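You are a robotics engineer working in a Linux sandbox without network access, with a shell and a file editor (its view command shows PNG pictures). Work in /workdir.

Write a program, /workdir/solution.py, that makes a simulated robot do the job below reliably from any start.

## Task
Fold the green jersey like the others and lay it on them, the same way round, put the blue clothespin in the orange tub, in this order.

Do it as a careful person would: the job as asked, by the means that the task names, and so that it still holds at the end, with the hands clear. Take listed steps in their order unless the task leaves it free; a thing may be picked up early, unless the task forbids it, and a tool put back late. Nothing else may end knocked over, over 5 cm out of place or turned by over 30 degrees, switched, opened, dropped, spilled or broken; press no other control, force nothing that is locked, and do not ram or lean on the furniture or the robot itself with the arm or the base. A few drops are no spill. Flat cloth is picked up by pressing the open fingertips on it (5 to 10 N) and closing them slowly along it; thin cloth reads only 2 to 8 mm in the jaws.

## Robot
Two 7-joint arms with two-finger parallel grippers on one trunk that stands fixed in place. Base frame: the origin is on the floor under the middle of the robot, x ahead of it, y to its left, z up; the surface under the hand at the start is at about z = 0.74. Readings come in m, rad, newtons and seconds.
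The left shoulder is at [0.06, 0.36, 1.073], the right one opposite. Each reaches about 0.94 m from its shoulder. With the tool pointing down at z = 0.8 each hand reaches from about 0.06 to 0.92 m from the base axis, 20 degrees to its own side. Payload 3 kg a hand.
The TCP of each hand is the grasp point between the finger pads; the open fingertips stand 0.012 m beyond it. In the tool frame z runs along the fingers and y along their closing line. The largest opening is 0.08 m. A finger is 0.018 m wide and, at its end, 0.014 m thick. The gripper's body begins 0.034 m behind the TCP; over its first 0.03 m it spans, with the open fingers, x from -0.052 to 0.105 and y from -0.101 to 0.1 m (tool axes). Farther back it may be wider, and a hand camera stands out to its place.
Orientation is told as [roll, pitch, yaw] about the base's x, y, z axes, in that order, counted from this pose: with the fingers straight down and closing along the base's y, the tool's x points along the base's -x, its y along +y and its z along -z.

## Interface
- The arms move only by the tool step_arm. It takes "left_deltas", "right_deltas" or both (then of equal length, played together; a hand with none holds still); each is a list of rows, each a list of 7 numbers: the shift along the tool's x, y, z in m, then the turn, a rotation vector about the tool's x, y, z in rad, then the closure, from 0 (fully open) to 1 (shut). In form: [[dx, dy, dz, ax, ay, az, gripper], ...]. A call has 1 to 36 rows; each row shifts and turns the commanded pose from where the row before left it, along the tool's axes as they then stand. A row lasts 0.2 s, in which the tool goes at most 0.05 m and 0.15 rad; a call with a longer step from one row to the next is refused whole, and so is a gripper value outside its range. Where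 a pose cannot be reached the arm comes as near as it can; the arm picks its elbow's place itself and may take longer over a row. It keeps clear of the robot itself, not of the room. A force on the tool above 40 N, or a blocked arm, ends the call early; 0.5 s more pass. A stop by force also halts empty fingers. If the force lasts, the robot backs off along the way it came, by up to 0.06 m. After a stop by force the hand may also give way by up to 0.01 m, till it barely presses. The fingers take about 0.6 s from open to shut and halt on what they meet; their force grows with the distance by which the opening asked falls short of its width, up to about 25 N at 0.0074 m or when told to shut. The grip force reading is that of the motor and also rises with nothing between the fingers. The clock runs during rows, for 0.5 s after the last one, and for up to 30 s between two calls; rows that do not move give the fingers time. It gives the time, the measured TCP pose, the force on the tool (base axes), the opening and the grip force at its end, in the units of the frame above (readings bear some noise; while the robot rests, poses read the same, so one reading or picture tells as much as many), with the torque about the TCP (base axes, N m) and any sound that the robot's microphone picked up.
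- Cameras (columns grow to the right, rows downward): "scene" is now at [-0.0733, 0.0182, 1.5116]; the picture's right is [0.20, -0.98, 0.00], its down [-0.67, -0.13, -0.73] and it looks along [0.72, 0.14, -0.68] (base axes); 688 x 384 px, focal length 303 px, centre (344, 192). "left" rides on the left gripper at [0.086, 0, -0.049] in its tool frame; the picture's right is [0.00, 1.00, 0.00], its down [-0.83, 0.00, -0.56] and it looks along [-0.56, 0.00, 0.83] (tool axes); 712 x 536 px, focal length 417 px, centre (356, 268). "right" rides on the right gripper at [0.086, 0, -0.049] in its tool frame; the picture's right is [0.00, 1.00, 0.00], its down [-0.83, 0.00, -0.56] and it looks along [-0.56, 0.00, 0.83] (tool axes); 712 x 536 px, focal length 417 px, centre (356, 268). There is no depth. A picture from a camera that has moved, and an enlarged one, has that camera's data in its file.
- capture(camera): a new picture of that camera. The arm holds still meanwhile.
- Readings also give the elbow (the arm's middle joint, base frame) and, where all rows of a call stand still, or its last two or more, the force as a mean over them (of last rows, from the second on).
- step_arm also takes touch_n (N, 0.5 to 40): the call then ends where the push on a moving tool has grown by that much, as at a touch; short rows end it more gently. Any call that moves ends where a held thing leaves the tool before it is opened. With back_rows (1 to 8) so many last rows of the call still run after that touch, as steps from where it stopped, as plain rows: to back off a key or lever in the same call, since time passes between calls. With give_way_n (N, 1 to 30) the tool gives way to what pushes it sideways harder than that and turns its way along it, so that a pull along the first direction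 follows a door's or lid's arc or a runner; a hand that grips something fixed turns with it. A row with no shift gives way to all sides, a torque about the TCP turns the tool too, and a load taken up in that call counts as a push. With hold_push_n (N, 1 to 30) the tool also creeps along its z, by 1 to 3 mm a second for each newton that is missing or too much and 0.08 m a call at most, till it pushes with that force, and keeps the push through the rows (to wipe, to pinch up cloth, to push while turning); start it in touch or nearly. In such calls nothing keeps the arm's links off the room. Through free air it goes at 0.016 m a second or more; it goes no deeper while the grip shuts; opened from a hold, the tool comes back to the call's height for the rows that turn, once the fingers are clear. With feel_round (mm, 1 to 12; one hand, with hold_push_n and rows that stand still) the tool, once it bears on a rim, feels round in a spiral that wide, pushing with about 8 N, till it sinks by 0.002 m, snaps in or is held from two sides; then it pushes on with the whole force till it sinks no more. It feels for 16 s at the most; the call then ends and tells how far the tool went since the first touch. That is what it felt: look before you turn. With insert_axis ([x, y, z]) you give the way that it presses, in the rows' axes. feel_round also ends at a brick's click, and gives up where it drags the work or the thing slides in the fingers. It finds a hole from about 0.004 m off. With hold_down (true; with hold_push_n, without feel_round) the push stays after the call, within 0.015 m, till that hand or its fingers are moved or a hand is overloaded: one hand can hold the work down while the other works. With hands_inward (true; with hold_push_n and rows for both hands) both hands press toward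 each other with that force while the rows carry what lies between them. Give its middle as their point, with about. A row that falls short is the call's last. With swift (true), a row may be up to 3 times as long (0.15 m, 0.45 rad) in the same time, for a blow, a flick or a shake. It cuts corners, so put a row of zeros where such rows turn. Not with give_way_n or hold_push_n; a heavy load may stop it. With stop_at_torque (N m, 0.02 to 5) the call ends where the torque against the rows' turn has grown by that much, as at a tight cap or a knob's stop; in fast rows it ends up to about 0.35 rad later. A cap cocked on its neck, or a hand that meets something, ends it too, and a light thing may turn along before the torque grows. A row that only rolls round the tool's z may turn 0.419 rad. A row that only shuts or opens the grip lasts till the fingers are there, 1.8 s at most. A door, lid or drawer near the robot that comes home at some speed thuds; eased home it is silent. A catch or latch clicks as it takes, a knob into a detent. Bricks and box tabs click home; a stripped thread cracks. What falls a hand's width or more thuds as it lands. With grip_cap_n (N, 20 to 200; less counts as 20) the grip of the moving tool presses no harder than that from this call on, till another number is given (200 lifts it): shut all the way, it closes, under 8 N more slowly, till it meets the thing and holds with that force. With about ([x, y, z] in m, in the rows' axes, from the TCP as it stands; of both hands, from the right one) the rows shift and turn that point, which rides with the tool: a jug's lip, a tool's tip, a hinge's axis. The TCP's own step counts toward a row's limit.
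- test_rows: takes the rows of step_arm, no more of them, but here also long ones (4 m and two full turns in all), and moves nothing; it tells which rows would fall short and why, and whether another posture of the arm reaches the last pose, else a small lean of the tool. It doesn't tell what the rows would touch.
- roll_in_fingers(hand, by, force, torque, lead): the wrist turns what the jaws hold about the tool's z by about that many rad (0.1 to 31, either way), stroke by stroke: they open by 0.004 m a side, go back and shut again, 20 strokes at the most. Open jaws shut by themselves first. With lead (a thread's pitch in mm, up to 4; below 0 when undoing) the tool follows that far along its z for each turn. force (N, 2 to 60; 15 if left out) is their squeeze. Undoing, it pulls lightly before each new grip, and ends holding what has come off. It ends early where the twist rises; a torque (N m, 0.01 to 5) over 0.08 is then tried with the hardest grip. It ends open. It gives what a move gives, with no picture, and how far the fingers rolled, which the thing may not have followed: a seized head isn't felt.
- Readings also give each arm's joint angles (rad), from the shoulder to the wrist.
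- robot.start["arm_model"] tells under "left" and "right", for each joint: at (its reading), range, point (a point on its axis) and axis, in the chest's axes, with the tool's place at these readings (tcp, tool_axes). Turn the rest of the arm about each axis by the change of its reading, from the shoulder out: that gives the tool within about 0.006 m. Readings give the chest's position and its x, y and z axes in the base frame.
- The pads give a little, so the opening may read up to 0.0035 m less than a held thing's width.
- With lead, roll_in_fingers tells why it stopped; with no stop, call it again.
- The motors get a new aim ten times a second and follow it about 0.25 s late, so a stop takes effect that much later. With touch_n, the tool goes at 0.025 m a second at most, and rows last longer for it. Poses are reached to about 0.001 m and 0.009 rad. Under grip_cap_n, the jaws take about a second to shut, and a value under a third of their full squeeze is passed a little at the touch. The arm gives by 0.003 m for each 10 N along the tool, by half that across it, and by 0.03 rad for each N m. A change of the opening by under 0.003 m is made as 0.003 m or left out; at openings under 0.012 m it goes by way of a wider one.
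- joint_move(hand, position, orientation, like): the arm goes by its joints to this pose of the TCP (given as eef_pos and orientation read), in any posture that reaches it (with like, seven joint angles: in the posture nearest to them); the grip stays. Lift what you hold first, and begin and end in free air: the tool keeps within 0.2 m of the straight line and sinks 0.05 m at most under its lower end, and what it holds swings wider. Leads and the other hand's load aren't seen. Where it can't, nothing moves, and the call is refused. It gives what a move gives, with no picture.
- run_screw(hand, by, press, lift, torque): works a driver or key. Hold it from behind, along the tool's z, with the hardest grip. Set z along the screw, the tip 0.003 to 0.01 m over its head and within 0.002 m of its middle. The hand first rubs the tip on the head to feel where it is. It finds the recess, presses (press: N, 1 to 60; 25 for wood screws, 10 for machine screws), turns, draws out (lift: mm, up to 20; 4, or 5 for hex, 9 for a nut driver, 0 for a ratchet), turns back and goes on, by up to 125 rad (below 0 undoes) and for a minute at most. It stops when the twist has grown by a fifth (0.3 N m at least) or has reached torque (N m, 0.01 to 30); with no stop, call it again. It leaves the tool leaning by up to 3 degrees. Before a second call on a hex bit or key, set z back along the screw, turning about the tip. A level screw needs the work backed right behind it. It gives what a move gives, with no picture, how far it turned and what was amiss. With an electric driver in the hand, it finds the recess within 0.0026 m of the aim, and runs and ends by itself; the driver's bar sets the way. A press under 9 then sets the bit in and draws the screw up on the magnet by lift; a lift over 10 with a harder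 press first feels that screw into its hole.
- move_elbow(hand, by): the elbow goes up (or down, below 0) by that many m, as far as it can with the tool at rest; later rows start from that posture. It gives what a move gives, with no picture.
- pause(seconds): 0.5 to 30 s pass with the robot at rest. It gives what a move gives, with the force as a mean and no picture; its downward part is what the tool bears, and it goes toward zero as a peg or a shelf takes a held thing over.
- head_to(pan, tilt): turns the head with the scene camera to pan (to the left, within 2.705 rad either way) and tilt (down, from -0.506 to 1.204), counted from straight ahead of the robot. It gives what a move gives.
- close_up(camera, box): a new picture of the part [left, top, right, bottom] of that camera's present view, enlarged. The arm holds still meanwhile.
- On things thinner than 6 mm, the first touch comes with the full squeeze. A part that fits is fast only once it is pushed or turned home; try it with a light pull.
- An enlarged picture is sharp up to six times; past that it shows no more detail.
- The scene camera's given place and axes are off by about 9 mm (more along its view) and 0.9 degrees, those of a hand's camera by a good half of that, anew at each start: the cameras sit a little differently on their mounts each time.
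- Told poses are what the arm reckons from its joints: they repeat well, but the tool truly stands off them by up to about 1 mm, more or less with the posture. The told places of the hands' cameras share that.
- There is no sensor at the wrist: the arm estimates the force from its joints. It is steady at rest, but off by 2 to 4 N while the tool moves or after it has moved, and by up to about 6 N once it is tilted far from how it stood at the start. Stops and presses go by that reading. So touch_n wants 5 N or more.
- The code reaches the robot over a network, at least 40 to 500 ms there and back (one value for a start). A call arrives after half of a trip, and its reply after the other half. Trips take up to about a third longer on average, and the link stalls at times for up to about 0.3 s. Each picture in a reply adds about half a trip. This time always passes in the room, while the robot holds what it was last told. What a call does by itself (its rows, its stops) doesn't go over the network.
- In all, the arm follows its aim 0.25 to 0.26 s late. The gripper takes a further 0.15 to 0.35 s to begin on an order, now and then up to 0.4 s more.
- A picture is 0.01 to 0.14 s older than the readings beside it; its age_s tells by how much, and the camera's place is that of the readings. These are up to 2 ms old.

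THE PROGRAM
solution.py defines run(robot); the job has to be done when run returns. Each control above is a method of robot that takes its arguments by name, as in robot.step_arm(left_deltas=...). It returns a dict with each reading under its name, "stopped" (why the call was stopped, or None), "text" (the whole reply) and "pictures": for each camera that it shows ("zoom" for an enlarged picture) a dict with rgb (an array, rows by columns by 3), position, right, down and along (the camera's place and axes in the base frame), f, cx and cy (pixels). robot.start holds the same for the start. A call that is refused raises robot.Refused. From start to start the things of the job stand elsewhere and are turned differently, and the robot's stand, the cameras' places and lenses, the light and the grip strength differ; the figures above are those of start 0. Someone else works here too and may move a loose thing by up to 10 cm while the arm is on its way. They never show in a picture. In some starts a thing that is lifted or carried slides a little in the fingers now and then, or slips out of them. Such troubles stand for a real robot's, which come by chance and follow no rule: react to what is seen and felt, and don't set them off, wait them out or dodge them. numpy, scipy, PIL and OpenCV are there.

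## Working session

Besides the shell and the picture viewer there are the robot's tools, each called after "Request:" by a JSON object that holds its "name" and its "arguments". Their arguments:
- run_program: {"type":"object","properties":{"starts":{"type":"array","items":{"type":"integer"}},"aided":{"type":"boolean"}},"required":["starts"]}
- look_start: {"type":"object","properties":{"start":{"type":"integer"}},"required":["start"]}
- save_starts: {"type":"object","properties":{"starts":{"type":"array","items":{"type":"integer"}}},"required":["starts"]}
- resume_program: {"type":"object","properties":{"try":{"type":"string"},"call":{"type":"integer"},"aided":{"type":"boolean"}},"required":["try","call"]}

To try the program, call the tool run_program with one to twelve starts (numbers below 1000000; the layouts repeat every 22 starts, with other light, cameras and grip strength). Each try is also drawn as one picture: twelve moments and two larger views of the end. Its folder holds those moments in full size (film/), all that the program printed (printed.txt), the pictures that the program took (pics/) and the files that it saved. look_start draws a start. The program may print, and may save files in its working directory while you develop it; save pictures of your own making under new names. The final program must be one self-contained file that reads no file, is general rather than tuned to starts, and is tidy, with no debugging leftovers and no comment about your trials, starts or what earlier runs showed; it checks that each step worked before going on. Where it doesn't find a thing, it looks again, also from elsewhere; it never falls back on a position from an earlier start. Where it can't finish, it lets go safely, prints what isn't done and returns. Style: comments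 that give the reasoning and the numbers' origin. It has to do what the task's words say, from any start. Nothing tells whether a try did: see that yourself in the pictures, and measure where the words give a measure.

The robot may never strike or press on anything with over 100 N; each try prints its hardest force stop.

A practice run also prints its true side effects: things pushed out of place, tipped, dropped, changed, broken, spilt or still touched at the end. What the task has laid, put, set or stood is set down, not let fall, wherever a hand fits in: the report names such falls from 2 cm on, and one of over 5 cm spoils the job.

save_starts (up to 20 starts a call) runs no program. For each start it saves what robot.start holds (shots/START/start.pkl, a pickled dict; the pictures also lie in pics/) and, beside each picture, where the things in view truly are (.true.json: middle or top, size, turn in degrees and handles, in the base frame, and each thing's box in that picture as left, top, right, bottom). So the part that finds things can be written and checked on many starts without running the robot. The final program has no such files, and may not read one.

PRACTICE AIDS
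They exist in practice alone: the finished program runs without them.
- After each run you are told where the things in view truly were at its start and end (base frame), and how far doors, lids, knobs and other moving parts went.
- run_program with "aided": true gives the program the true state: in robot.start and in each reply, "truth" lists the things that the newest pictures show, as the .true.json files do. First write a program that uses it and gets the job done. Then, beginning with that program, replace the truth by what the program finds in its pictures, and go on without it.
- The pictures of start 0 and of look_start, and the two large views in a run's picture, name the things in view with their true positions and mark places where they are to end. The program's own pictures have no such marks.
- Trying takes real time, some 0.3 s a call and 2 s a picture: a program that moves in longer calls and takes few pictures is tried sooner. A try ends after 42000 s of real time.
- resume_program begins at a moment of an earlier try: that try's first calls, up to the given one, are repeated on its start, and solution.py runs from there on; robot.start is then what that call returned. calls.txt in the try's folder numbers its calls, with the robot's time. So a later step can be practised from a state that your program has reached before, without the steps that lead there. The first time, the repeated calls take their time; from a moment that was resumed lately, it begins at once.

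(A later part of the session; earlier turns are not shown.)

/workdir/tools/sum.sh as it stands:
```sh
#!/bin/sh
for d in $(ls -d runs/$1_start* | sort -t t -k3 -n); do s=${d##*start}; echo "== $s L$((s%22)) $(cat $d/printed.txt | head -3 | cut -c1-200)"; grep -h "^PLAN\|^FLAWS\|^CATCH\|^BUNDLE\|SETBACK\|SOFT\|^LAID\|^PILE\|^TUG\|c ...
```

```bash
cd /workdir; tools/sum.sh 022 170 | grep -v "^PILE" | head -120
```

```text
== 330 L0 
FLAWS the first side fold is crooked [0.018, 0.012, -0.0]
FLAWS the second side fold is crooked [-0.006, -0.004, 0.002, 0.006, 0.016]
BUNDLE F(0.631,0.091 -92.7 0.206x0.237) [0.202, 0.229] out 0.004 corner 0.009
LAID [0.006, 0.008] -0.831 [0.204, 0.232] [0.202, 0.23] out 0.008 corner 0.018
LAID [0.005, 0.008] -1.18 [0.205, 0.232] [0.202, 0.23] out 0.009 corner 0.018
LAID [0.003, 0.001] 2.59 [0.207, 0.229] [0.202, 0.23] out 0.008 corner 0.016
== 333 L3 
FLAWS the first side fold is crooked [0.012, 0.011, -0.015]
FLAWS the second side fold is crooked [0.008, -0.006, -0.002, 0.004, 0.013]
BUNDLE F(0.638,0.012 -101.2 0.223x0.241) [0.208, 0.234] out 0.006 corner 0.008
LAID [0.004, -0.007] -1.627 [0.228, 0.246] [0.208, 0.234] out 0.004 corner 0.021
LAID [0.003, -0.007] -1.976 [0.228, 0.246] [0.208, 0.234] out 0.003 corner 0.019
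LAID [-0.006, -0.009] 0.249 [0.224, 0.241] [0.208, 0.234] out 0.004 corner 0.017
== 335 L5 Attempt 1 at the fold: the second side fold is crooked.
Attempt 2 at the fold: the shoulder was not found.
Not done: fold the jersey and lay it on the pile (the jersey did not come out neat).
FLAWS the first side fold is crooked [-0.018, 0.018, 0.016]
FLAWS the second side fold is crooked [0.044, -0.006, -0.014, -0.02, 0.022]
SETBACK the second side fold is crooked
SETBACK the shoulder was not found
SETBACK the jersey did not come out neat
== 337 L7 
FLAWS the first side fold is crooked [0.014, 0.01, -0.002]
FLAWS the second side fold is crooked [-0.005, 0.003, 0.003, 0.01, 0.01]
BUNDLE F(0.631,0.022 -89.3 0.219x0.238) [0.205, 0.23] out 0.004 corner 0.011
LAID [0.007, -0.005] -0.549 [0.22, 0.238] [0.205, 0.231] out 0.006 corner 0.014
LAID [0.007, -0.004] -0.549 [0.22, 0.239] [0.205, 0.231] out 0.006 corner 0.015
LAID [-0.007, -0.002] -1.275 [0.22, 0.236] [0.205, 0.231] out 0.008 corner 0.018
== 340 L10 Attempt 1 at the fold: the left hand fell short of its aim.
Attempt 2 at the fold: the right hand fell short of its aim.
Not done: fold the jersey and lay it on the pile (the jersey did not come out neat).
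FLAWS the first side fold is crooked [0.008, 0.012, -0.007]
FLAWS the second side fold is crooked [0.005, 0.005, 0.007, 0.004, 0.011]
BUNDLE F(0.640,0.029 -91.3 0.225x0.237) [0.207, 0.233] out 0.004 corner 0.015
#110 take_bundle/pinch   real 246 t 235.3 | l n3 [0.7294, -0.0615, 0.7618]  gap 0.0211  | r n3 [0.5513, -0.0589, 0.7623]  gap 0.0201  !! stopped in row 2 (right hand): th
#113 take_bundle/pinch   real 266 t 241.8 | l n3 [0.7259, -0.0594, 0.7627]  gap 0.0171  | r n3 [0.5542, -0.0557, 0.7624]  gap 0.0223  !! stopped in row 2 (right hand): th
#115 take_bundle/pinch   real 75 t 249.6 | l n5 [0.7255, -0.0585, 0.8104]  gap 0.08  | r n5 [0.5563, -0.0542, 0.804]  gap 0.08  !! None ['left hand out of reach, approach
SETBACK the left hand fell short of its aim
#116 lay_aside/release   real 67 t 251.0 | l n3 [0.7248, -0.0585, 0.8392]  gap 0.045  | r n3 [0.5565, -0.0546, 0.8217]  gap 0.045  !! None ['right hand out of reach, appr
SETBACK the left hand fell short of its aim
#118 let_go/release   real 3 t 253.7 | r n3 [0.5566, -0.0545, 0.8652]  gap 0.045  !! None ['right hand out of reach, approached as far as the arm can: row 3 (row 3: the a
#119 return_pile/drag_pile   real 4 t 254.9 | r n11 [0.5566, -0.0543, 0.8653]  gap 0.052  !! None ['right hand out of reach, approached as far as the arm can: row 1 (row 
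SETBACK the right hand fell short of its aim
#120 lay_aside/release   real 5 t 256.8 | l n3 [0.7258, -0.0586, 0.9594]  gap 0.045  | r n3 [0.5563, -0.0544, 0.9217]  gap 0.045  !! None ['right hand out of reach, appro
SETBACK the jersey did not come out neat
== 341 L11 
FLAWS the first side fold is crooked [-0.006, 0.015, 0.006]
FLAWS the second side fold is crooked [0.011, -0.003, 0.005, 0.0, 0.014]
BUNDLE F(0.660,0.031 -89.3 0.234x0.225) [0.197, 0.221] out 0.007 corner 0.014
LAID [0.005, 0.01] -2.353 [0.229, 0.219] [0.196, 0.221] out 0.01 corner 0.025
LAID [0.005, 0.01] -1.818 [0.23, 0.22] [0.196, 0.221] out 0.005 corner 0.025
LAID [0.001, 0.007] -0.616 [0.231, 0.217] [0.196, 0.221] out 0.009 corner 0.023
SETBACK the pin came down on the rim
== 342 L12 
FLAWS the first side fold is crooked [-0.002, 0.013, 0.013]
FLAWS the second side fold is crooked [0.014, 0.002, -0.004, -0.002, 0.015]
BUNDLE F(0.630,0.029 -87.3 0.215x0.232) [0.2, 0.223] out 0.009 corner 0.009
LAID [0.011, -0.002] 1.608 [0.212, 0.23] [0.2, 0.225] out 0.01 corner 0.014
LAID [0.01, -0.001] 1.608 [0.212, 0.23] [0.2, 0.225] out 0.01 corner 0.014
LAID [-0.001, -0.002] 3.13 [0.21, 0.234] [0.2, 0.225] out 0.011 corner 0.017
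== 343 L13 Attempt 1 at the fold: the jersey is not folded to the size of the others.
Attempt 2 at the fold: the jersey does not hang from the hand.
Not done: fold the jersey and lay it on the pile (the jersey did not come out neat).
FLAWS the first side fold is crooked [0.004, 0.011, 0.002]
FLAWS the second side fold is crooked [0.009, -0.003, -0.001, 0.006, 0.012]
BUNDLE F(0.631,0.037 -93.4 0.203x0.234) [0.199, 0.194] out 0.005 corner 0.008
SETBACK the jersey is not folded to the size of the others
SETBACK the jersey does not hang from the hand
SETBACK the jersey did not come out neat
== 344 L14 Attempt 1 at the fold: the left hand fell short of its aim.
Attempt 2 at the fold: the jersey does not hang from the hand.
Not done: fold the jersey and lay it on the pile (the jersey did not come out neat).
FLAWS the first side fold is crooked [-0.018, 0.005, -0.013]
FLAWS the second side fold is crooked [0.001, 0.006, 0.0, -0.012, 0.005]
#103 fold_in_half/through   real 146 t 227.2 | l n10 [0.7682, -0.0483, 0.7793]  gap 0.0039  | r n10 [0.5914, -0.0419, 0.7757]  gap 0.0039  !! None ['left hand out of reac
#104 fold_in_half/release   real 56 t 228.9 | l n5 [0.7677, -0.0797, 0.7809]  gap 0.03  | r n5 [0.5886, -0.0965, 0.7772]  gap 0.03  !! None ['left hand out of reach, appr
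SETBACK the left hand fell short of its aim
#106 lay_aside/rest   real 4 t 231.9 | l n25 [0.7572, -0.0594, 0.9302]  gap 0.045  | r n25 [0.5891, -0.0978, 0.919]  gap 0.045  !! None ['right hand out of reach, approac
SETBACK the left hand fell short of its aim
SETBACK the jersey does not hang from the hand
SETBACK the jersey did not come out neat
== 347 L17 
FLAWS the first side fold is crooked [0.016, 0.012, -0.008]
FLAWS the second side fold is crooked [0.004, -0.009, -0.0, 0.006, 0.011]
BUNDLE F(0.637,0.084 -92.0 0.218x0.241) [0.209, 0.235] out 0.004 corner 0.009
LAID [0.006, -0.001] 1.226 [0.216, 0.241] [0.208, 0.235] out 0.005 corner 0.021
LAID [0.005, -0.0] 1.501 [0.216, 0.241] [0.208, 0.235] out 0.006 corner 0.02
LAID [0.005, -0.01] 7.817 [0.219, 0.237] [0.208, 0.235] out 0.008 corner 0.019
== 348 L18 Attempt 1 at the fold: the jersey is not folded to the size of the others.
Attempt 2 at the fold: the jersey was not taken by a tip.
Not done: fold the jersey and lay it on the pile (the jersey did not come out neat).
FLAWS the first side fold is crooked [-0.002, 0.011, -0.02]
FLAWS the second side fold is crooked [-0.0, 0.0, 0.01, -0.008, 0.008]
BUNDLE F(0.645,0.024 -93.4 0.237x0.241) [0.209, 0.234] out 0.007 corner 0.019
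#135 take_bundle/pinch   real 162 t 301.3 | l n3 [0.7355, -0.0703, 0.7612]  gap 0.0202  | r n3 [0.546, -0.0588, 0.7622]  gap 0.0202  !! stopped in row 2 (right hand): the
#138 take_bundle/pinch   real 151 t 308.3 | l n3 [0.7317, -0.0679, 0.762]  gap 0.0248  | r n3 [0.5491, -0.0554, 0.7623]  gap 0.0245  !! stopped in row 2 (left hand): the 
LAID [-0.003, 0.075] -5.691 [0.238, 0.196] [0.208, 0.234] out 0.005 corner 0.032
LAID [-0.002, 0.076] -6.67 [0.237, 0.197] [0.208, 0.234] out 0.005 corner 0.033
SETBACK the jersey is not folded to the size of the others
SETBACK the jersey was not taken by a tip
SETBACK the jersey did not come out neat
== 350 L20 Attempt 1 at the fold: the shoulder is out of reach.
Attempt 2 at the fold: the shoulder was not found.
Not done: fold the jersey and lay it on the pile (the jersey did not come out neat).
SETBACK the shoulder is out of reach
SETBACK the shoulder was not found
SETBACK the jersey did not come out neat
```

```bash
cd /workdir; tools/sum.sh 023 150 | grep -v "^PILE" | cut -c1-150 | head -170
```

```text
== 352 L0 Attempt 1 at the fold: forced.
Attempt 2 at the fold: the jersey hangs too low.
Attempt 3 at the fold: the jersey hangs too low.
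CATCH right 0.508 gap 2.2 hem corners from lower/upper [np.float64(0.03), np.float64(0.01)]
SETBACK forced
CATCH right 0.443 gap 2.2 hem corners from lower/upper [np.float64(0.03), np.float64(0.03)]
SETBACK the jersey hangs too low
CATCH right 0.407 gap 2.2 hem corners from lower/upper [np.float64(0.02), np.float64(0.05)]
SETBACK the jersey hangs too low
#150 fold_and_lay/lay_aside   real 77 t 266.9 | r n31 [0.675, -0.0228, 1.3428]  gap 0.0021  !! None ['right hand out of reach, approached as far as th
SETBACK the right hand fell short of its aim
#151 fold_and_lay/let_go   real 21 t 267.9 | r n12 [0.6745, -0.024, 1.3447]  gap 0.0021  !! None ['right hand out of reach, approached as far as the a
SETBACK the right hand fell short of its aim
#153 let_go/release   real 47 t 271.3 | r n3 [0.6748, -0.0242, 1.3455]  gap 0.045  !! None ['right hand out of reach, approached as far as the arm can
SETBACK the right hand fell short of its aim
SETBACK the hanging corner could not be caught
SETBACK the jersey did not come out neat
== 354 L2 Attempt 1 at the fold: forced.
CATCH right 0.519 gap 2.4 hem corners from lower/upper [np.float64(0.02), np.float64(0.02)]
SETBACK forced
CATCH right 0.491 gap 2.4 hem corners from lower/upper [np.float64(0.02), np.float64(0.19)]
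CATCH left 0.553 gap 1.6 hem corners from lower/upper [np.float64(0.01), np.float64(0.02)]
FLAWS the first side fold is crooked [0.014, 0.016, -0.014]
FLAWS the second side fold is crooked [-0.004, 0.016, 0.024, 0.016, 0.016]
BUNDLE F(0.639,0.038 -92.1 0.225x0.235) [0.204, 0.23] out 0.006 corner 0.017
LAID [-0.006, 0.006] -6.949 [0.225, 0.235] [0.204, 0.23] out 0.009 corner 0.024
LAID [-0.013, 0.0] -2.94 [0.226, 0.234] [0.204, 0.23] out 0.009 corner 0.025
== 357 L5 Attempt 1 at the fold: the second side fold is crooked.
Attempt 2 at the fold: the jersey is not where it should be.
Attempt 3 at the fold: the jersey is not where it should be.
CATCH right 0.513 gap 2.4 hem corners from lower/upper [np.float64(0.02), np.float64(0.02)]
FLAWS the first side fold is crooked [-0.02, 0.014, 0.021]
FLAWS the second side fold is crooked [0.002, -0.028, -0.04, -0.028, 0.013]
SETBACK the second side fold is crooked
CATCH right 0.477 gap 2.7 hem corners from lower/upper [np.float64(0.03), np.float64(0.15)]
CATCH left 0.494 gap 3.7 hem corners from lower/upper [np.float64(0.03), np.float64(0.02)]
SETBACK the jersey is not where it should be
SETBACK the jersey is not where it should be
CATCH right 0.538 gap 2.4 hem corners from lower/upper [np.float64(0.04), np.float64(0.01)]
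CATCH left 0.496 gap 2.4 hem corners from lower/upper [np.float64(0.02), np.float64(0.04)]
SETBACK the jersey is not where it should be
SETBACK the jersey is not where it should be
CATCH right 0.525 gap 2.7 hem corners from lower/upper [np.float64(0.03), np.float64(0.02)]
CATCH left 0.501 gap 2.0 hem corners from lower/upper [np.float64(0.07), np.float64(0.03)]
SETBACK the jersey is not where it should be
SETBACK the jersey is not where it should be
SETBACK the jersey did not come out neat
SETBACK the jersey lies there
== 358 L6 Attempt 1 at the fold: forced.
Attempt 2 at the fold: the jersey hangs too low.
Attempt 3 at the fold: the jersey hangs too low.
CATCH right 0.519 gap 2.4 hem corners from lower/upper [np.float64(0.03), np.float64(0.02)]
SETBACK forced
CATCH right 0.472 gap 2.6 hem corners from lower/upper [np.float64(0.03), np.float64(0.02)]
SETBACK the jersey hangs too low
CATCH right 0.49 gap 2.6 hem corners from lower/upper [np.float64(0.03), np.float64(0.05)]
SETBACK the jersey hangs too low
#150 fold_and_lay/lay_aside   real 188 t 256.5 | r n32 [0.6463, 0.0328, 0.8868]  gap 0.0026  !! None ['right hand out of reach, approached as far as t
SETBACK the right hand fell short of its aim
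#152 fold_and_lay/let_go   real 103 t 260.6 | r n3 [0.646, 0.0321, 0.8022]  gap 0.0026  !! None ['right hand out of reach, approached as far as the ar
SETBACK the right hand fell short of its aim
#163 take_tip/pinch   real 106 t 279.8 | l n3 [0.6409, 0.081, 0.7619]  gap 0.0139  !! stopped in row 2 (left hand): the held thing left the tool; the 
CATCH right 0.396 gap 3.4 hem corners from lower/upper [np.float64(0.03), np.float64(0.05)]
SETBACK the jersey hangs too low
#215 fold_and_lay/lay_aside   real 155 t 351.1 | r n32 [0.646, 0.0324, 0.8854]  gap 0.003  !! None ['right hand out of reach, approached as far as the
SETBACK the right hand fell short of its aim
#217 fold_and_lay/let_go   real 96 t 356.1 | r n3 [0.6458, 0.0308, 0.7795]  gap 0.003  !! None ['right hand out of reach, approached as far as the arm
SETBACK the jersey did not come out neat
SETBACK the jersey lies there
== 360 L8 Attempt 1 at the fold: forced.
Attempt 2 at the fold: the jersey is not where it should be.
Attempt 3 at the fold: the shoulder was not found.
CATCH right 0.534 gap 2.5 hem corners from lower/upper [np.float64(0.02), np.float64(0.01)]
SETBACK forced
CATCH right 0.479 gap 2.5 hem corners from lower/upper [np.float64(0.02), np.float64(0.21)]
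CATCH left 0.495 gap 2.5 hem corners from lower/upper [np.float64(0.04), np.float64(0.03)]
SETBACK the jersey is not where it should be
SETBACK the jersey is not where it should be
CATCH right 0.485 gap 4.7 hem corners from lower/upper [np.float64(0.04), np.float64(0.03)]
CATCH left 0.483 gap 2.5 hem corners from lower/upper [np.float64(0.02), np.float64(0.04)]
SETBACK the shoulder was not found
CATCH right 0.52 gap 2.5 hem corners from lower/upper [np.float64(0.02), np.float64(0.03)]
CATCH left 0.528 gap 3.6 hem corners from lower/upper [np.float64(0.02), np.float64(0.02)]
SETBACK the shoulder was not found
SETBACK the jersey did not come out neat
SETBACK the jersey lies there
== 362 L10 Attempt 1 at the fold: forced.
Attempt 2 at the fold: the shoulder was not found.
Attempt 3 at the fold: the shoulder was not found.
CATCH right 0.527 gap 2.9 hem corners from lower/upper [np.float64(0.02), np.float64(0.02)]
FLAWS the first side fold is crooked [-0.004, 0.018, -0.001]
FLAWS the second side fold is crooked [0.014, 0.0, -0.002, -0.006, 0.02]
BUNDLE F(0.635,0.036 -93.4 0.225x0.234) [0.199, 0.226] out 0.007 corner 0.012
SETBACK forced
CATCH right 0.296 gap 2.5 hem corners from lower/upper [np.float64(0.03), np.float64(0.19)]
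CATCH left 0.513 gap 6.1 hem corners from lower/upper [np.float64(0.03), np.float64(0.03)]
CATCH right 0.498 gap 3.3 hem corners from lower/upper [np.float64(0.03), np.float64(0.03)]
SETBACK the shoulder was not found
CATCH right 0.517 gap 2.5 hem corners from lower/upper [np.float64(0.03), np.float64(0.01)]
CATCH left 0.515 gap 1.9 hem corners from lower/upper [np.float64(0.03), np.float64(0.03)]
SETBACK the shoulder was not found
CATCH right 0.524 gap 2.5 hem corners from lower/upper [np.float64(0.02), np.float64(0.02)]
CATCH left 0.504 gap 2.5 hem corners from lower/upper [np.float64(0.04), np.float64(0.02)]
SETBACK the shoulder was not found
#228 fold_and_lay/lay_aside   real 107 t 516.5 | r n32 [0.6412, 0.0373, 0.8768]  gap 0.0025  !! None ['right hand out of reach, approached as far as t
SETBACK the right hand fell short of its aim
SETBACK the jersey did not come out neat
#234 let_go/release   real 3 t 526.6 | r n3 [0.642, 0.0355, 0.9201]  gap 0.0445  !! None ['right hand out of reach, approached as far as the arm can: 
SETBACK the right hand fell short of its aim
SETBACK the jersey lies there
== 365 L13 Not done: put the pile back (the pile did not go back to its place).
CATCH right 0.515 gap 2.4 hem corners from lower/upper [np.float64(0.03), np.float64(0.02)]
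FLAWS the first side fold is crooked [-0.006, 0.017, 0.007]
FLAWS the second side fold is crooked [0.008, -0.014, -0.03, -0.018, 0.02]
BUNDLE F(0.617,0.046 -92.7 0.217x0.234) [0.202, 0.224] out 0.011 corner 0.015
LAID [-0.001, 0.001] 0.994 [0.216, 0.236] [0.2, 0.227] out 0.009 corner 0.014
LAID [-0.027, -0.008] 13.572 [0.214, 0.239] [0.2, 0.227] out 0.005 corner 0.018
LAID [-0.023, -0.004] 13.828 [0.215, 0.242] [0.2, 0.227] out 0.008 corner 0.024
LAID [-0.017, -0.001] 12.111 [0.215, 0.244] [0.2, 0.227] out 0.008 corner 0.027
SETBACK the pile did not go back to its place
== 366 L14 Attempt 1 at the fold: the left hand fell short of its aim.
Attempt 2 at the fold: the right hand fell short of its aim.
Attempt 3 at the fold: the jersey hangs too low.
CATCH right 0.521 gap 2.2 hem corners from lower/upper [np.float64(0.02), np.float64(0.02)]
FLAWS the first side fold is crooked [0.012, 0.006, 0.006]
FLAWS the second side fold is crooked [0.008, 0.0, 0.002, 0.01, 0.008]
BUNDLE F(0.683,0.034 -90.0 0.211x0.236) [0.203, 0.228] out 0.005 corner 0.01
#110 take_bundle/pinch   real 5 t 265.5 | l n8 [0.7661, -0.0547, 0.8342]  gap 0.0654  | r n8 [0.6022, -0.051, 0.79]  gap 0.0638  !! None ['left hand o
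SETBACK the left hand fell short of its aim
CATCH right 0.284 gap 2.5 hem corners from lower/upper [np.float64(0.02), np.float64(0.1)]
#170 _caught/catch_corner   real 85 t 374.5 | l n19 [0.5956, 0.3272, 1.1956]  gap 0.0445  | r n19 [0.6522, -0.0913, 1.3298]  gap 0.0025  !! None ['rig
SETBACK the right hand fell short of its aim
#173 fold_and_lay/lay_aside   real 100 t 383.9 | r n31 [0.7107, -0.0162, 1.0069]  gap 0.0025  !! None ['right hand out of reach, approached as far as 
SETBACK the right hand fell short of its aim
#174 fold_and_lay/let_go   real 19 t 384.9 | r n5 [0.7107, -0.0175, 1.0131]  gap 0.0025  !! None ['right hand out of reach, approached as far as the a
SETBACK the right hand fell short of its aim
#176 let_go/release   real 45 t 388.2 | r n3 [0.7106, -0.0186, 1.0195]  gap 0.0449  !! None ['right hand out of reach, approached as far as the arm ca
SETBACK the right hand fell short of its aim
CATCH right 0.415 gap 2.4 hem corners from lower/upper [np.float64(0.03), np.float64(0.08)]
SETBACK the jersey hangs too low
#222 fold_and_lay/lay_aside   real 84 t 463.4 | r n31 [0.7109, -0.0161, 1.0062]  gap 0.0024  !! None ['right hand out of reach, approached as far as t
SETBACK the right hand fell short of its aim
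#223 fold_and_lay/let_go   real 23 t 464.4 | r n5 [0.711, -0.0182, 1.013]  gap 0.0024  !! None ['right hand out of reach, approached as far as the arm
SETBACK the right hand fell short of its aim
#225 let_go/release   real 32 t 467.7 | r n3 [0.711, -0.0189, 1.0191]  gap 0.0449  !! None ['right hand out of reach, approached as far as the arm can
SETBACK the right hand fell short of its aim
CATCH right 0.319 gap 2.5 hem corners from lower/upper [np.float64(0.04), np.float64(0.12)]
CATCH left 0.555 gap 1.5 hem corners from lower/upper [np.float64(0.01), np.float64(0.15)]
CATCH right 0.531 gap 2.7 hem corners from lower/upper [np.float64(0.04), np.float64(0.01)]
SETBACK the shoulder was not found
SETBACK the jersey did not come out neat
SETBACK the jersey lies there
== 368 L16 Attempt 1 at the fold: forced.
CATCH right 0.531 gap 2.3 hem corners from lower/upper [np.float64(0.02), np.float64(0.02)]
FLAWS the first side fold is crooked [-0.006, 0.015, 0.014]
FLAWS the second side fold is crooked [0.012, 0.0, 0.0, -0.004, 0.017]
BUNDLE F(0.637,0.037 -89.3 0.231x0.233) [0.202, 0.227] out 0.011 corner 0.012
SETBACK forced
CATCH right 0.284 gap 2.5 hem corners from lower/upper [np.float64(0.02), np.float64(0.17)]
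CATCH left 0.525 gap 2.3 hem corners from lower/upper [np.float64(0.02), np.float64(0.02)]
CATCH right 0.523 gap 2.3 hem corners from lower/upper [np.float64(0.02), np.float64(0.02)]
== 370 L18 Attempt 1 at the fold: forced.
Attempt 2 at the fold: the shoulder was not found.
Attempt 3 at the fold: the shoulder was not found.
CATCH right 0.52 gap 2.3 hem corners from lower/upper [np.float64(0.03), np.float64(0.02)]
FLAWS the first side fold is crooked [-0.008, 0.015, 0.002]
FLAWS the second side fold is crooked [0.008, -0.008, -0.004, 0.0, 0.015]
BUNDLE F(0.633,0.020 -90.0 0.227x0.236) [0.198, 0.225] out 0.008 corner 0.017
LAID [-0.002, -0.005] 4.211 [0.225, 0.236] [0.199, 0.226] out 0.013 corner 0.039
SETBACK forced
```

```bash
cd /workdir; cat tools/mont.py; ls runs/023_start357 | head -40; ls runs/023_start3*/top*spread* | wc -l; python3 tools/mont.py view/a.png 6 1 $(ls runs/023_start3{54,57,60,62,70,71,72}/top*spread* | head -30)
```

```text
import sys,cv2,numpy as np
def mont(ims,cols,out,scale=1.0,labels=None):
    L=[]
    for i,im in enumerate(ims):
        if isinstance(im,str):
            lab=im[-28:]; im=cv2.imread(im)
        else: lab=''
        if labels: lab=labels[i]
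        if im.ndim==2: im=cv2.cvtColor(im,cv2.COLOR_GRAY2BGR)
        im=cv2.resize(im,None,fx=scale,fy=scale,interpolation=cv2.INTER_AREA)
        cv2.putText(im,str(lab),(3,14),0,0.45,(0,0,0),3);cv2.putText(im,str(lab),(3,14),0,0.45,(0,255,255),1)
        L.append(im)
    h=max(i.shape[0] for i in L);w=max(i.shape[1] for i in L)
    rows=(len(L)+cols-1)//cols
    M=np.zeros((rows*h,cols*w,3),np.uint8)
    for i,im in enumerate(L):
        M[i//cols*h:i//cols*h+im.shape[0],i%cols*w:i%cols*w+im.shape[1]]=im
    cv2.imwrite(out,M)
if __name__=='__main__':
    mont(sys.argv[4:],int(sys.argv[2]),sys.argv[1],float(sys.argv[3]))
calls.txt
film
film.png
log.txt
pics
printed.txt
solution.py
top01_take_tip.png
top02_take_tip.png
top03_spread.png
top04_flat_jersey.png
top05_fold_near_side.png
top06_strip.png
top07_take_tip.png
top08_spread.png
top09_take_tip.png
top10_spread.png
top11_take_tip.png
top12_take_tip.png
top13_spread.png
25
```

View /workdir/view/a.png

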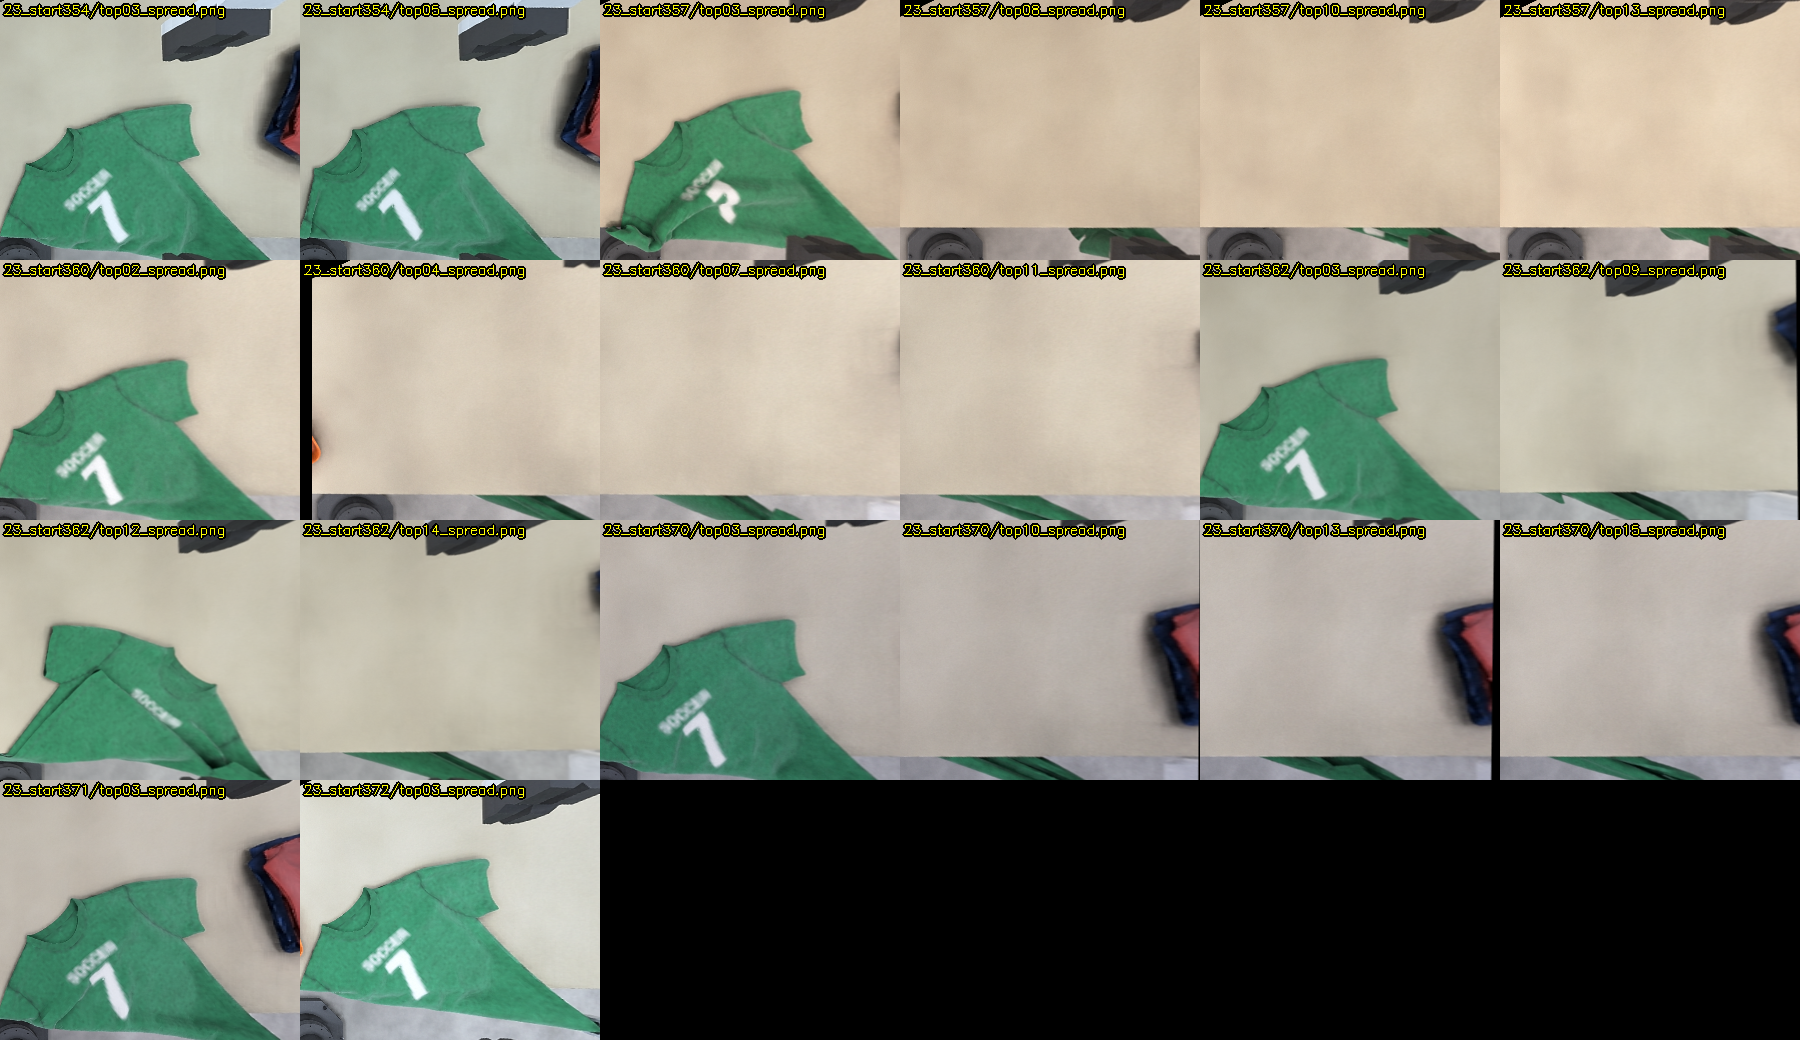

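```bash
cd /workdir; grep -h "^#\|SETB" runs/023_start352/log.txt | grep -v "capture\|close_up\|head_to" | sed 's/F\[[^]]*\]//g; s/real [0-9]* //; s/gap [0-9.]*//g; s/!! None \[.*force on the tool changed.*//' | awk 'NR>22' | cut -c1-235 | head -75
```

```text
#35 done/clear_table   t 63.5 | r n1 [0.5497, -0.4004, 1.1755]   q[-0.1, -0.2, 0.0, 2.0, 0.0, 1.3, -0.1]
#36 take_tip/look   t 66.1 | l n9 [0.7048, 0.2355, 0.9804]   q[0.0, 0.4, 0.2, 1.7, -0.1, 1.0, -1.0]
#38 take_tip/look   t 67.6 | l n2 [0.6552, 0.2491, 0.9801]   q[0.0, 0.3, 0.2, 2.0, -0.1, 0.9, -1.0]
#40 take_tip/pinch   t 70.4 | l n8 [0.6813, 0.1818, 0.7549]   q[0.1, 0.8, 0.2, 1.8, -0.2, 0.6, -1.2]
#41 take_tip/pinch   t 73.4 | l n3 [0.6821, 0.182, 0.7551]   q[0.1, 0.8, 0.2, 1.8, -0.2, 0.6, -1.2]
#43 _caught/catch_corner   t 79.5 | l n19 [0.6634, 0.0372, 1.4792]   q[0.2, 0.1, 0.3, 1.2, 0.2, 1.0, -1.0] | r n19 [0.6598, -0.2603, 1.0397]   q[-0.1, 0.4, -0.0, 1.9, 1.3, 1.5, -2.3]
#47 _caught/catch_corner   t 82.4 | r n5 [0.6243, -0.0668, 0.9931]   q[0.1, 0.4, 0.1, 2.0, 1.5, 1.2, -2.4]
#51 _caught/catch_corner   t 86.3 | r n4 [0.6247, 0.0247, 0.9728]   q[0.2, 0.5, 0.2, 1.9, 1.6, 1.1, -2.4]
SETBACK forced
#52 lay_aside/release   t 88.2 | l n3 [0.6634, 0.0379, 1.5398]   q[0.2, 0.3, 0.3, 0.7, 0.0, 1.3, -0.9]
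#53 lay_aside/rest   t 91.6 | l n13 [0.5503, 0.3999, 1.1691]   q[-0.2, -0.2, 0.1, 2.1, 0.0, 1.3, -0.1]
#54 fold_and_lay/lay_aside   t 98.6 | r n31 [0.6275, 0.2201, 0.7848]   q[0.8, 1.2, 0.0, 1.0, -0.0, 0.8, -0.8]
#55 lay_aside/release   t 104.8 | r n3 [0.6268, 0.2197, 0.8444]   q[0.8, 1.1, -0.0, 1.0, 0.0, 0.9, -0.8]
#56 views/rest   t 109.7 | l n17 [0.5505, 0.3994, 1.1712]   q[-0.2, -0.2, 0.1, 2.1, 0.0, 1.3, -0.1] | r n17 [0.5506, -0.3999, 1.169]   q[0.4, -0.2, -0.4, 2.1, -0.1, 1.3, 0.0]
#59 take_tip/look   t 114.7 | l n9 [0.6546, 0.3196, 0.9804]   q[-0.1, 0.2, 0.2, 2.0, -0.0, 0.9, -1.1]
#61 take_tip/look   t 117.2 | l n2 [0.602, 0.2851, 0.98]   q[-0.1, 0.1, 0.2, 2.2, -0.0, 0.9, -1.1]
#63 take_tip/pinch   t 119.9 | l n8 [0.6297, 0.2248, 0.7556]   q[0.0, 0.7, 0.2, 2.0, -0.3, 0.4, -1.2]
#64 take_tip/pinch   t 127.1 | l n3 [0.6299, 0.2247, 0.7548]   q[0.0, 0.7, 0.2, 2.0, -0.3, 0.4, -1.3]
#66 _caught/catch_corner   t 132.9 | l n19 [0.6674, 0.0378, 1.4794]   q[0.1, 0.1, 0.4, 1.2, 0.1, 1.0, -1.0] | r n19 [0.6594, -0.2598, 1.04]   q[0.3, 0.4, -0.5, 1.9, 1.4, 1.7, -2.3]
#70 _caught/catch_corner   t 137.3 | l n12 [0.6672, 0.0382, 1.4792]   q[0.1, 0.1, 0.4, 1.2, 0.2, 1.0, -1.6]
#74 _caught/catch_corner   t 140.7 | r n4 [0.6316, -0.0917, 1.0677]   q[0.5, 0.3, -0.3, 2.0, 1.5, 1.4, -2.2]
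#78 _caught/catch_corner   t 145.4 | r n4 [0.6294, 0.0058, 1.0387]   q[0.6, 0.4, -0.3, 1.9, 1.7, 1.2, -2.2]
#79 _force/take_diagonal   t 148.1 | l n10 [0.64, 0.1916, 1.3316]   q[0.1, 0.3, 0.3, 1.0, -0.1, 1.9, -1.2] | r n10 [0.638, -0.1942, 1.3299]   q[0.6, 0.3, -0.5, 1.0, 0.1, 1.8, -1.4]
#80 take_diagonal/release   t 150.6 | l n3 [0.6408, 0.1922, 1.3604]   q[0.1, 0.4, 0.3, 0.7, -0.1, 2.0, -1.2]
#81 _caught/catch_corner   t 155.7 | l n18 [0.6599, 0.2598, 1.0397]   q[-0.3, 0.4, 0.1, 1.9, 1.2, 1.5, -2.3] | r n18 [0.6607, -0.0397, 1.4796]   q[0.8, 0.1, -0.4, 1.2, 0.3, 1.0, -1.1]
#85 _caught/catch_corner   t 160.0 | r n12 [0.6607, -0.0397, 1.4797]   q[0.8, 0.1, -0.4, 1.2, 0.3, 1.0, -1.7]
#89 _caught/catch_corner   t 163.5 | l n4 [0.6391, 0.1208, 0.9861]   q[-0.1, 0.4, 0.3, 2.0, 1.4, 1.2, -2.4]
#93 _caught/catch_corner   t 167.9 | l n4 [0.5795, 0.0186, 0.9058]   q[-0.0, 0.5, 0.4, 2.1, 1.6, 1.0, -2.6]
#94 _caught/catch_corner   t 170.2 | l n4 [0.5804, 0.154, 0.9418]   q[-0.2, 0.4, 0.2, 2.2, 1.4, 1.2, -2.5]
#95 _caught/catch_corner   t 173.4 | r n12 [0.6605, -0.0399, 1.4795]   q[0.8, 0.1, -0.3, 1.2, 0.3, 1.0, -2.3]
SETBACK the jersey hangs too low
#99 lay_aside/release   t 176.6 | l n3 [0.5811, 0.1549, 1.0023]   q[-0.2, 0.2, 0.3, 2.2, 1.4, 1.3, -2.4]
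#100 lay_aside/rest   t 180.5 | l n16 [0.5508, 0.4003, 1.1693]   q[-0.4, -0.2, 0.2, 2.1, 0.1, 1.3, -0.1]
#101 fold_and_lay/lay_aside   t 187.5 | r n31 [0.6268, 0.2212, 0.7859]   q[0.9, 1.2, -0.3, 1.0, 0.3, 0.8, -0.9]
#102 lay_aside/release   t 189.2 | r n3 [0.6262, 0.2212, 0.8456]   q[1.0, 1.1, -0.3, 1.0, 0.3, 0.9, -0.9]
#103 views/rest   t 194.1 | l n17 [0.5488, 0.4001, 1.1703]   q[-0.4, -0.2, 0.2, 2.1, 0.1, 1.3, -0.1] | r n17 [0.5518, -0.3991, 1.1692]   q[0.9, -0.3, -0.8, 2.1, -0.2, 1.3, 0.1]
#106 take_tip/look   t 198.3 | l n9 [0.6184, 0.3348, 0.9809]   q[-0.2, 0.1, 0.3, 2.1, -0.1, 0.9, -1.1]
#108 take_tip/pinch   t 201.1 | l n8 [0.6353, 0.255, 0.7568]   q[-0.1, 0.7, 0.3, 2.0, -0.4, 0.4, -1.1]
#109 take_tip/pinch   t 208.0 | l n3 [0.6363, 0.255, 0.7568]   q[-0.1, 0.7, 0.3, 2.0, -0.3, 0.5, -1.1]
#111 _caught/catch_corner   t 215.3 | l n19 [0.6677, 0.0352, 1.4777]   q[-0.0, 0.2, 0.5, 1.2, 0.1, 1.0, -1.0] | r n19 [0.6597, -0.2619, 1.0387]   q[1.9, -1.0, -1.8, 2.0, 0.4, 0.9, -1.8]
#115 _caught/catch_corner   t 219.6 | l n12 [0.668, 0.0352, 1.4782]   q[-0.1, 0.1, 0.6, 1.2, 0.1, 0.9, -1.6]
#119 _caught/catch_corner   t 222.7 | r n6 [0.6371, -0.0211, 1.1033]   q[2.3, -1.0, -1.7, 2.0, 0.5, 0.5, -1.7]
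#123 _caught/catch_corner   t 228.2 | r n4 [0.6763, 0.0781, 1.0734]   q[2.7, -1.1, -1.8, 1.7, 0.5, 0.5, -1.7]
#124 _force/take_diagonal   t 231.1 | l n10 [0.6408, 0.1742, 1.3294]   q[0.0, 0.3, 0.5, 1.0, -0.2, 1.9, -1.2] | r n10 [0.6406, -0.1732, 1.3298]   q[2.8, -0.5, -2.0, 0.9, -0.5, 1.9, -1.0]
#125 take_diagonal/release   t 233.0 | l n3 [0.6398, 0.174, 1.3596]   q[0.1, 0.5, 0.4, 0.6, -0.2, 2.1, -1.2]
#126 _caught/catch_corner   t 237.8 | l n18 [0.6598, 0.2604, 1.0398]   q[-0.5, 0.4, 0.4, 1.9, 1.2, 1.4, -2.3] | r n18 [0.6596, -0.0405, 1.4809]   q[2.5, -0.4, -1.7, 1.2, -0.4, 1.0, -0.8]
#130 _caught/catch_corner   t 242.1 | r n12 [0.6594, -0.0412, 1.4808]   q[2.4, -0.4, -1.6, 1.2, -0.5, 1.0, -1.3]
#134 _caught/catch_corner   t 244.9 | l n5 [0.632, 0.0398, 0.9682]   q[-0.2, 0.5, 0.5, 2.0, 1.4, 1.0, -2.4]
#138 _caught/catch_corner   t 248.7 | l n4 [0.63, -0.057, 0.9153]   q[-0.0, 0.7, 0.6, 1.8, 1.5, 0.8, -2.4]
#139 _caught/catch_corner   t 250.8 | l n4 [0.6293, 0.0777, 0.9523]   q[-0.3, 0.5, 0.5, 2.0, 1.4, 1.1, -2.4]
#140 _caught/catch_corner   t 254.0 | r n12 [0.6595, -0.0403, 1.4804]   q[2.5, -0.5, -1.5, 1.2, -0.6, 1.0, -1.9]
#144 _caught/catch_corner   t 256.6 | l n3 [0.6421, 0.0206, 0.9316]   q[-0.2, 0.6, 0.5, 1.9, 1.4, 1.0, -2.4]
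SETBACK the jersey hangs too low
#148 lay_aside/release   t 259.5 | l n3 [0.6417, 0.0207, 0.9918]   q[-0.2, 0.5, 0.5, 1.9, 1.4, 1.0, -2.3]
#149 lay_aside/rest   t 263.6 | l n16 [0.5495, 0.4002, 1.1695]   q[-0.4, -0.2, 0.3, 2.1, 0.1, 1.3, -0.1]
#150 fold_and_lay/lay_aside   t 266.9 | r n31 [0.675, -0.0228, 1.3428]   q[2.9, -0.7, -1.6, 1.0, -0.9, 1.6, -0.8] !! None ['right hand out of reach, approached as far as the arm can: row 13 (row 13: joint 1 at its end (1 is at the shou
SETBACK the right hand fell short of its aim
#151 fold_and_lay/let_go   t 267.9 | r n12 [0.6745, -0.024, 1.3447]   q[2.9, -0.7, -1.6, 1.0, -0.9, 1.6, -0.8] !! None ['right hand out of reach, approached as far as the arm can: row 1 (row 1: joint 1 at its end (1 is at the shoulder)
SETBACK the right hand fell short of its aim
#152 let_go/release   t 269.7 | l n3 [0.5491, 0.4, 1.2285]   q[-0.4, -0.2, 0.3, 1.9, 0.1, 1.5, -0.1]
#153 let_go/release   t 271.3 | r n3 [0.6748, -0.0242, 1.3455]   q[2.9, -0.7, -1.6, 1.0, -0.9, 1.6, -0.8] !! None ['right hand out of reach, approached as far as the arm can: row 2 (row 2: joint 1 at its end (1 is at the shoulder); sho
SETBACK the right hand fell short of its aim
#154 views/rest   t 274.7 | l n13 [0.55, 0.4002, 1.1694]   q[-0.4, -0.2, 0.3, 2.1, 0.1, 1.3, -0.1] | r n13 [0.5491, -0.4016, 1.1713]   q[1.4, -0.8, -1.1, 2.0, -0.7, 1.5, 0.5]
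#157 take_tip/look   t 278.9 | l n9 [0.6484, 0.129, 0.9818]   q[-0.1, 0.4, 0.5, 1.8, -0.2, 1.0, -0.7]
#159 take_tip/look   t 280.8 | l n2 [0.704, 0.1335, 0.9795]   q[-0.1, 0.5, 0.5, 1.6, -0.3, 1.1, -0.7]
#161 take_tip/pinch   t 283.5 | l n8 [0.734, 0.0674, 0.7591]   q[0.1, 1.1, 0.4, 1.3, -0.4, 0.9, -0.7]
#162 take_tip/pinch   t 291.0 | l n3 [0.7342, 0.0663, 0.7592]   q[0.1, 1.1, 0.4, 1.3, -0.4, 0.9, -0.7]
#164 _caught/catch_corner   t 296.9 | l n19 [0.662, 0.0365, 1.4808]   q[-0.1, 0.1, 0.7, 1.2, 0.1, 1.0, -1.0] | r n19 [0.6616, -0.2598, 1.04]   q[1.8, -1.5, -1.6, 2.0, -0.3, 0.9, -1.4]
#168 _caught/catch_corner   t 301.2 | l n12 [0.6616, 0.0367, 1.4809]   q[-0.2, 0.1, 0.7, 1.2, 0.1, 0.9, -1.6]
#172 _caught/catch_corner   t 303.9 | r n4 [0.6444, -0.1191, 1.0915]   q[2.0, -1.4, -1.5, 2.1, -0.2, 0.6, -1.3]
#176 _caught/catch_corner   t 308.4 | r n4 [0.6394, -0.0234, 1.0653]   q[2.3, -1.4, -1.6, 2.0, -0.2, 0.4, -1.3]
#177 _caught/catch_corner   t 310.6 | r n4 [0.6388, -0.1579, 1.1016]   q[2.0, -1.4, -1.5, 2.1, -0.2, 0.7, -1.3]
#178 _caught/catch_corner   t 313.7 | l n12 [0.6622, 0.0366, 1.4806]   q[-0.2, 0.1, 0.8, 1.2, 0.1, 1.0, -2.2]
#182 _caught/catch_corner   t 316.2 | r n3 [0.6184, -0.0823, 1.076]   q[2.1, -1.4, -1.6, 2.2, -0.2, 0.5, -1.3]
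#186 _caught/catch_corner   t 320.3 | r n4 [0.6209, 0.0133, 1.0498]   q[2.3, -1.4, -1.6, 2.1, -0.2, 0.3, -1.3]
```

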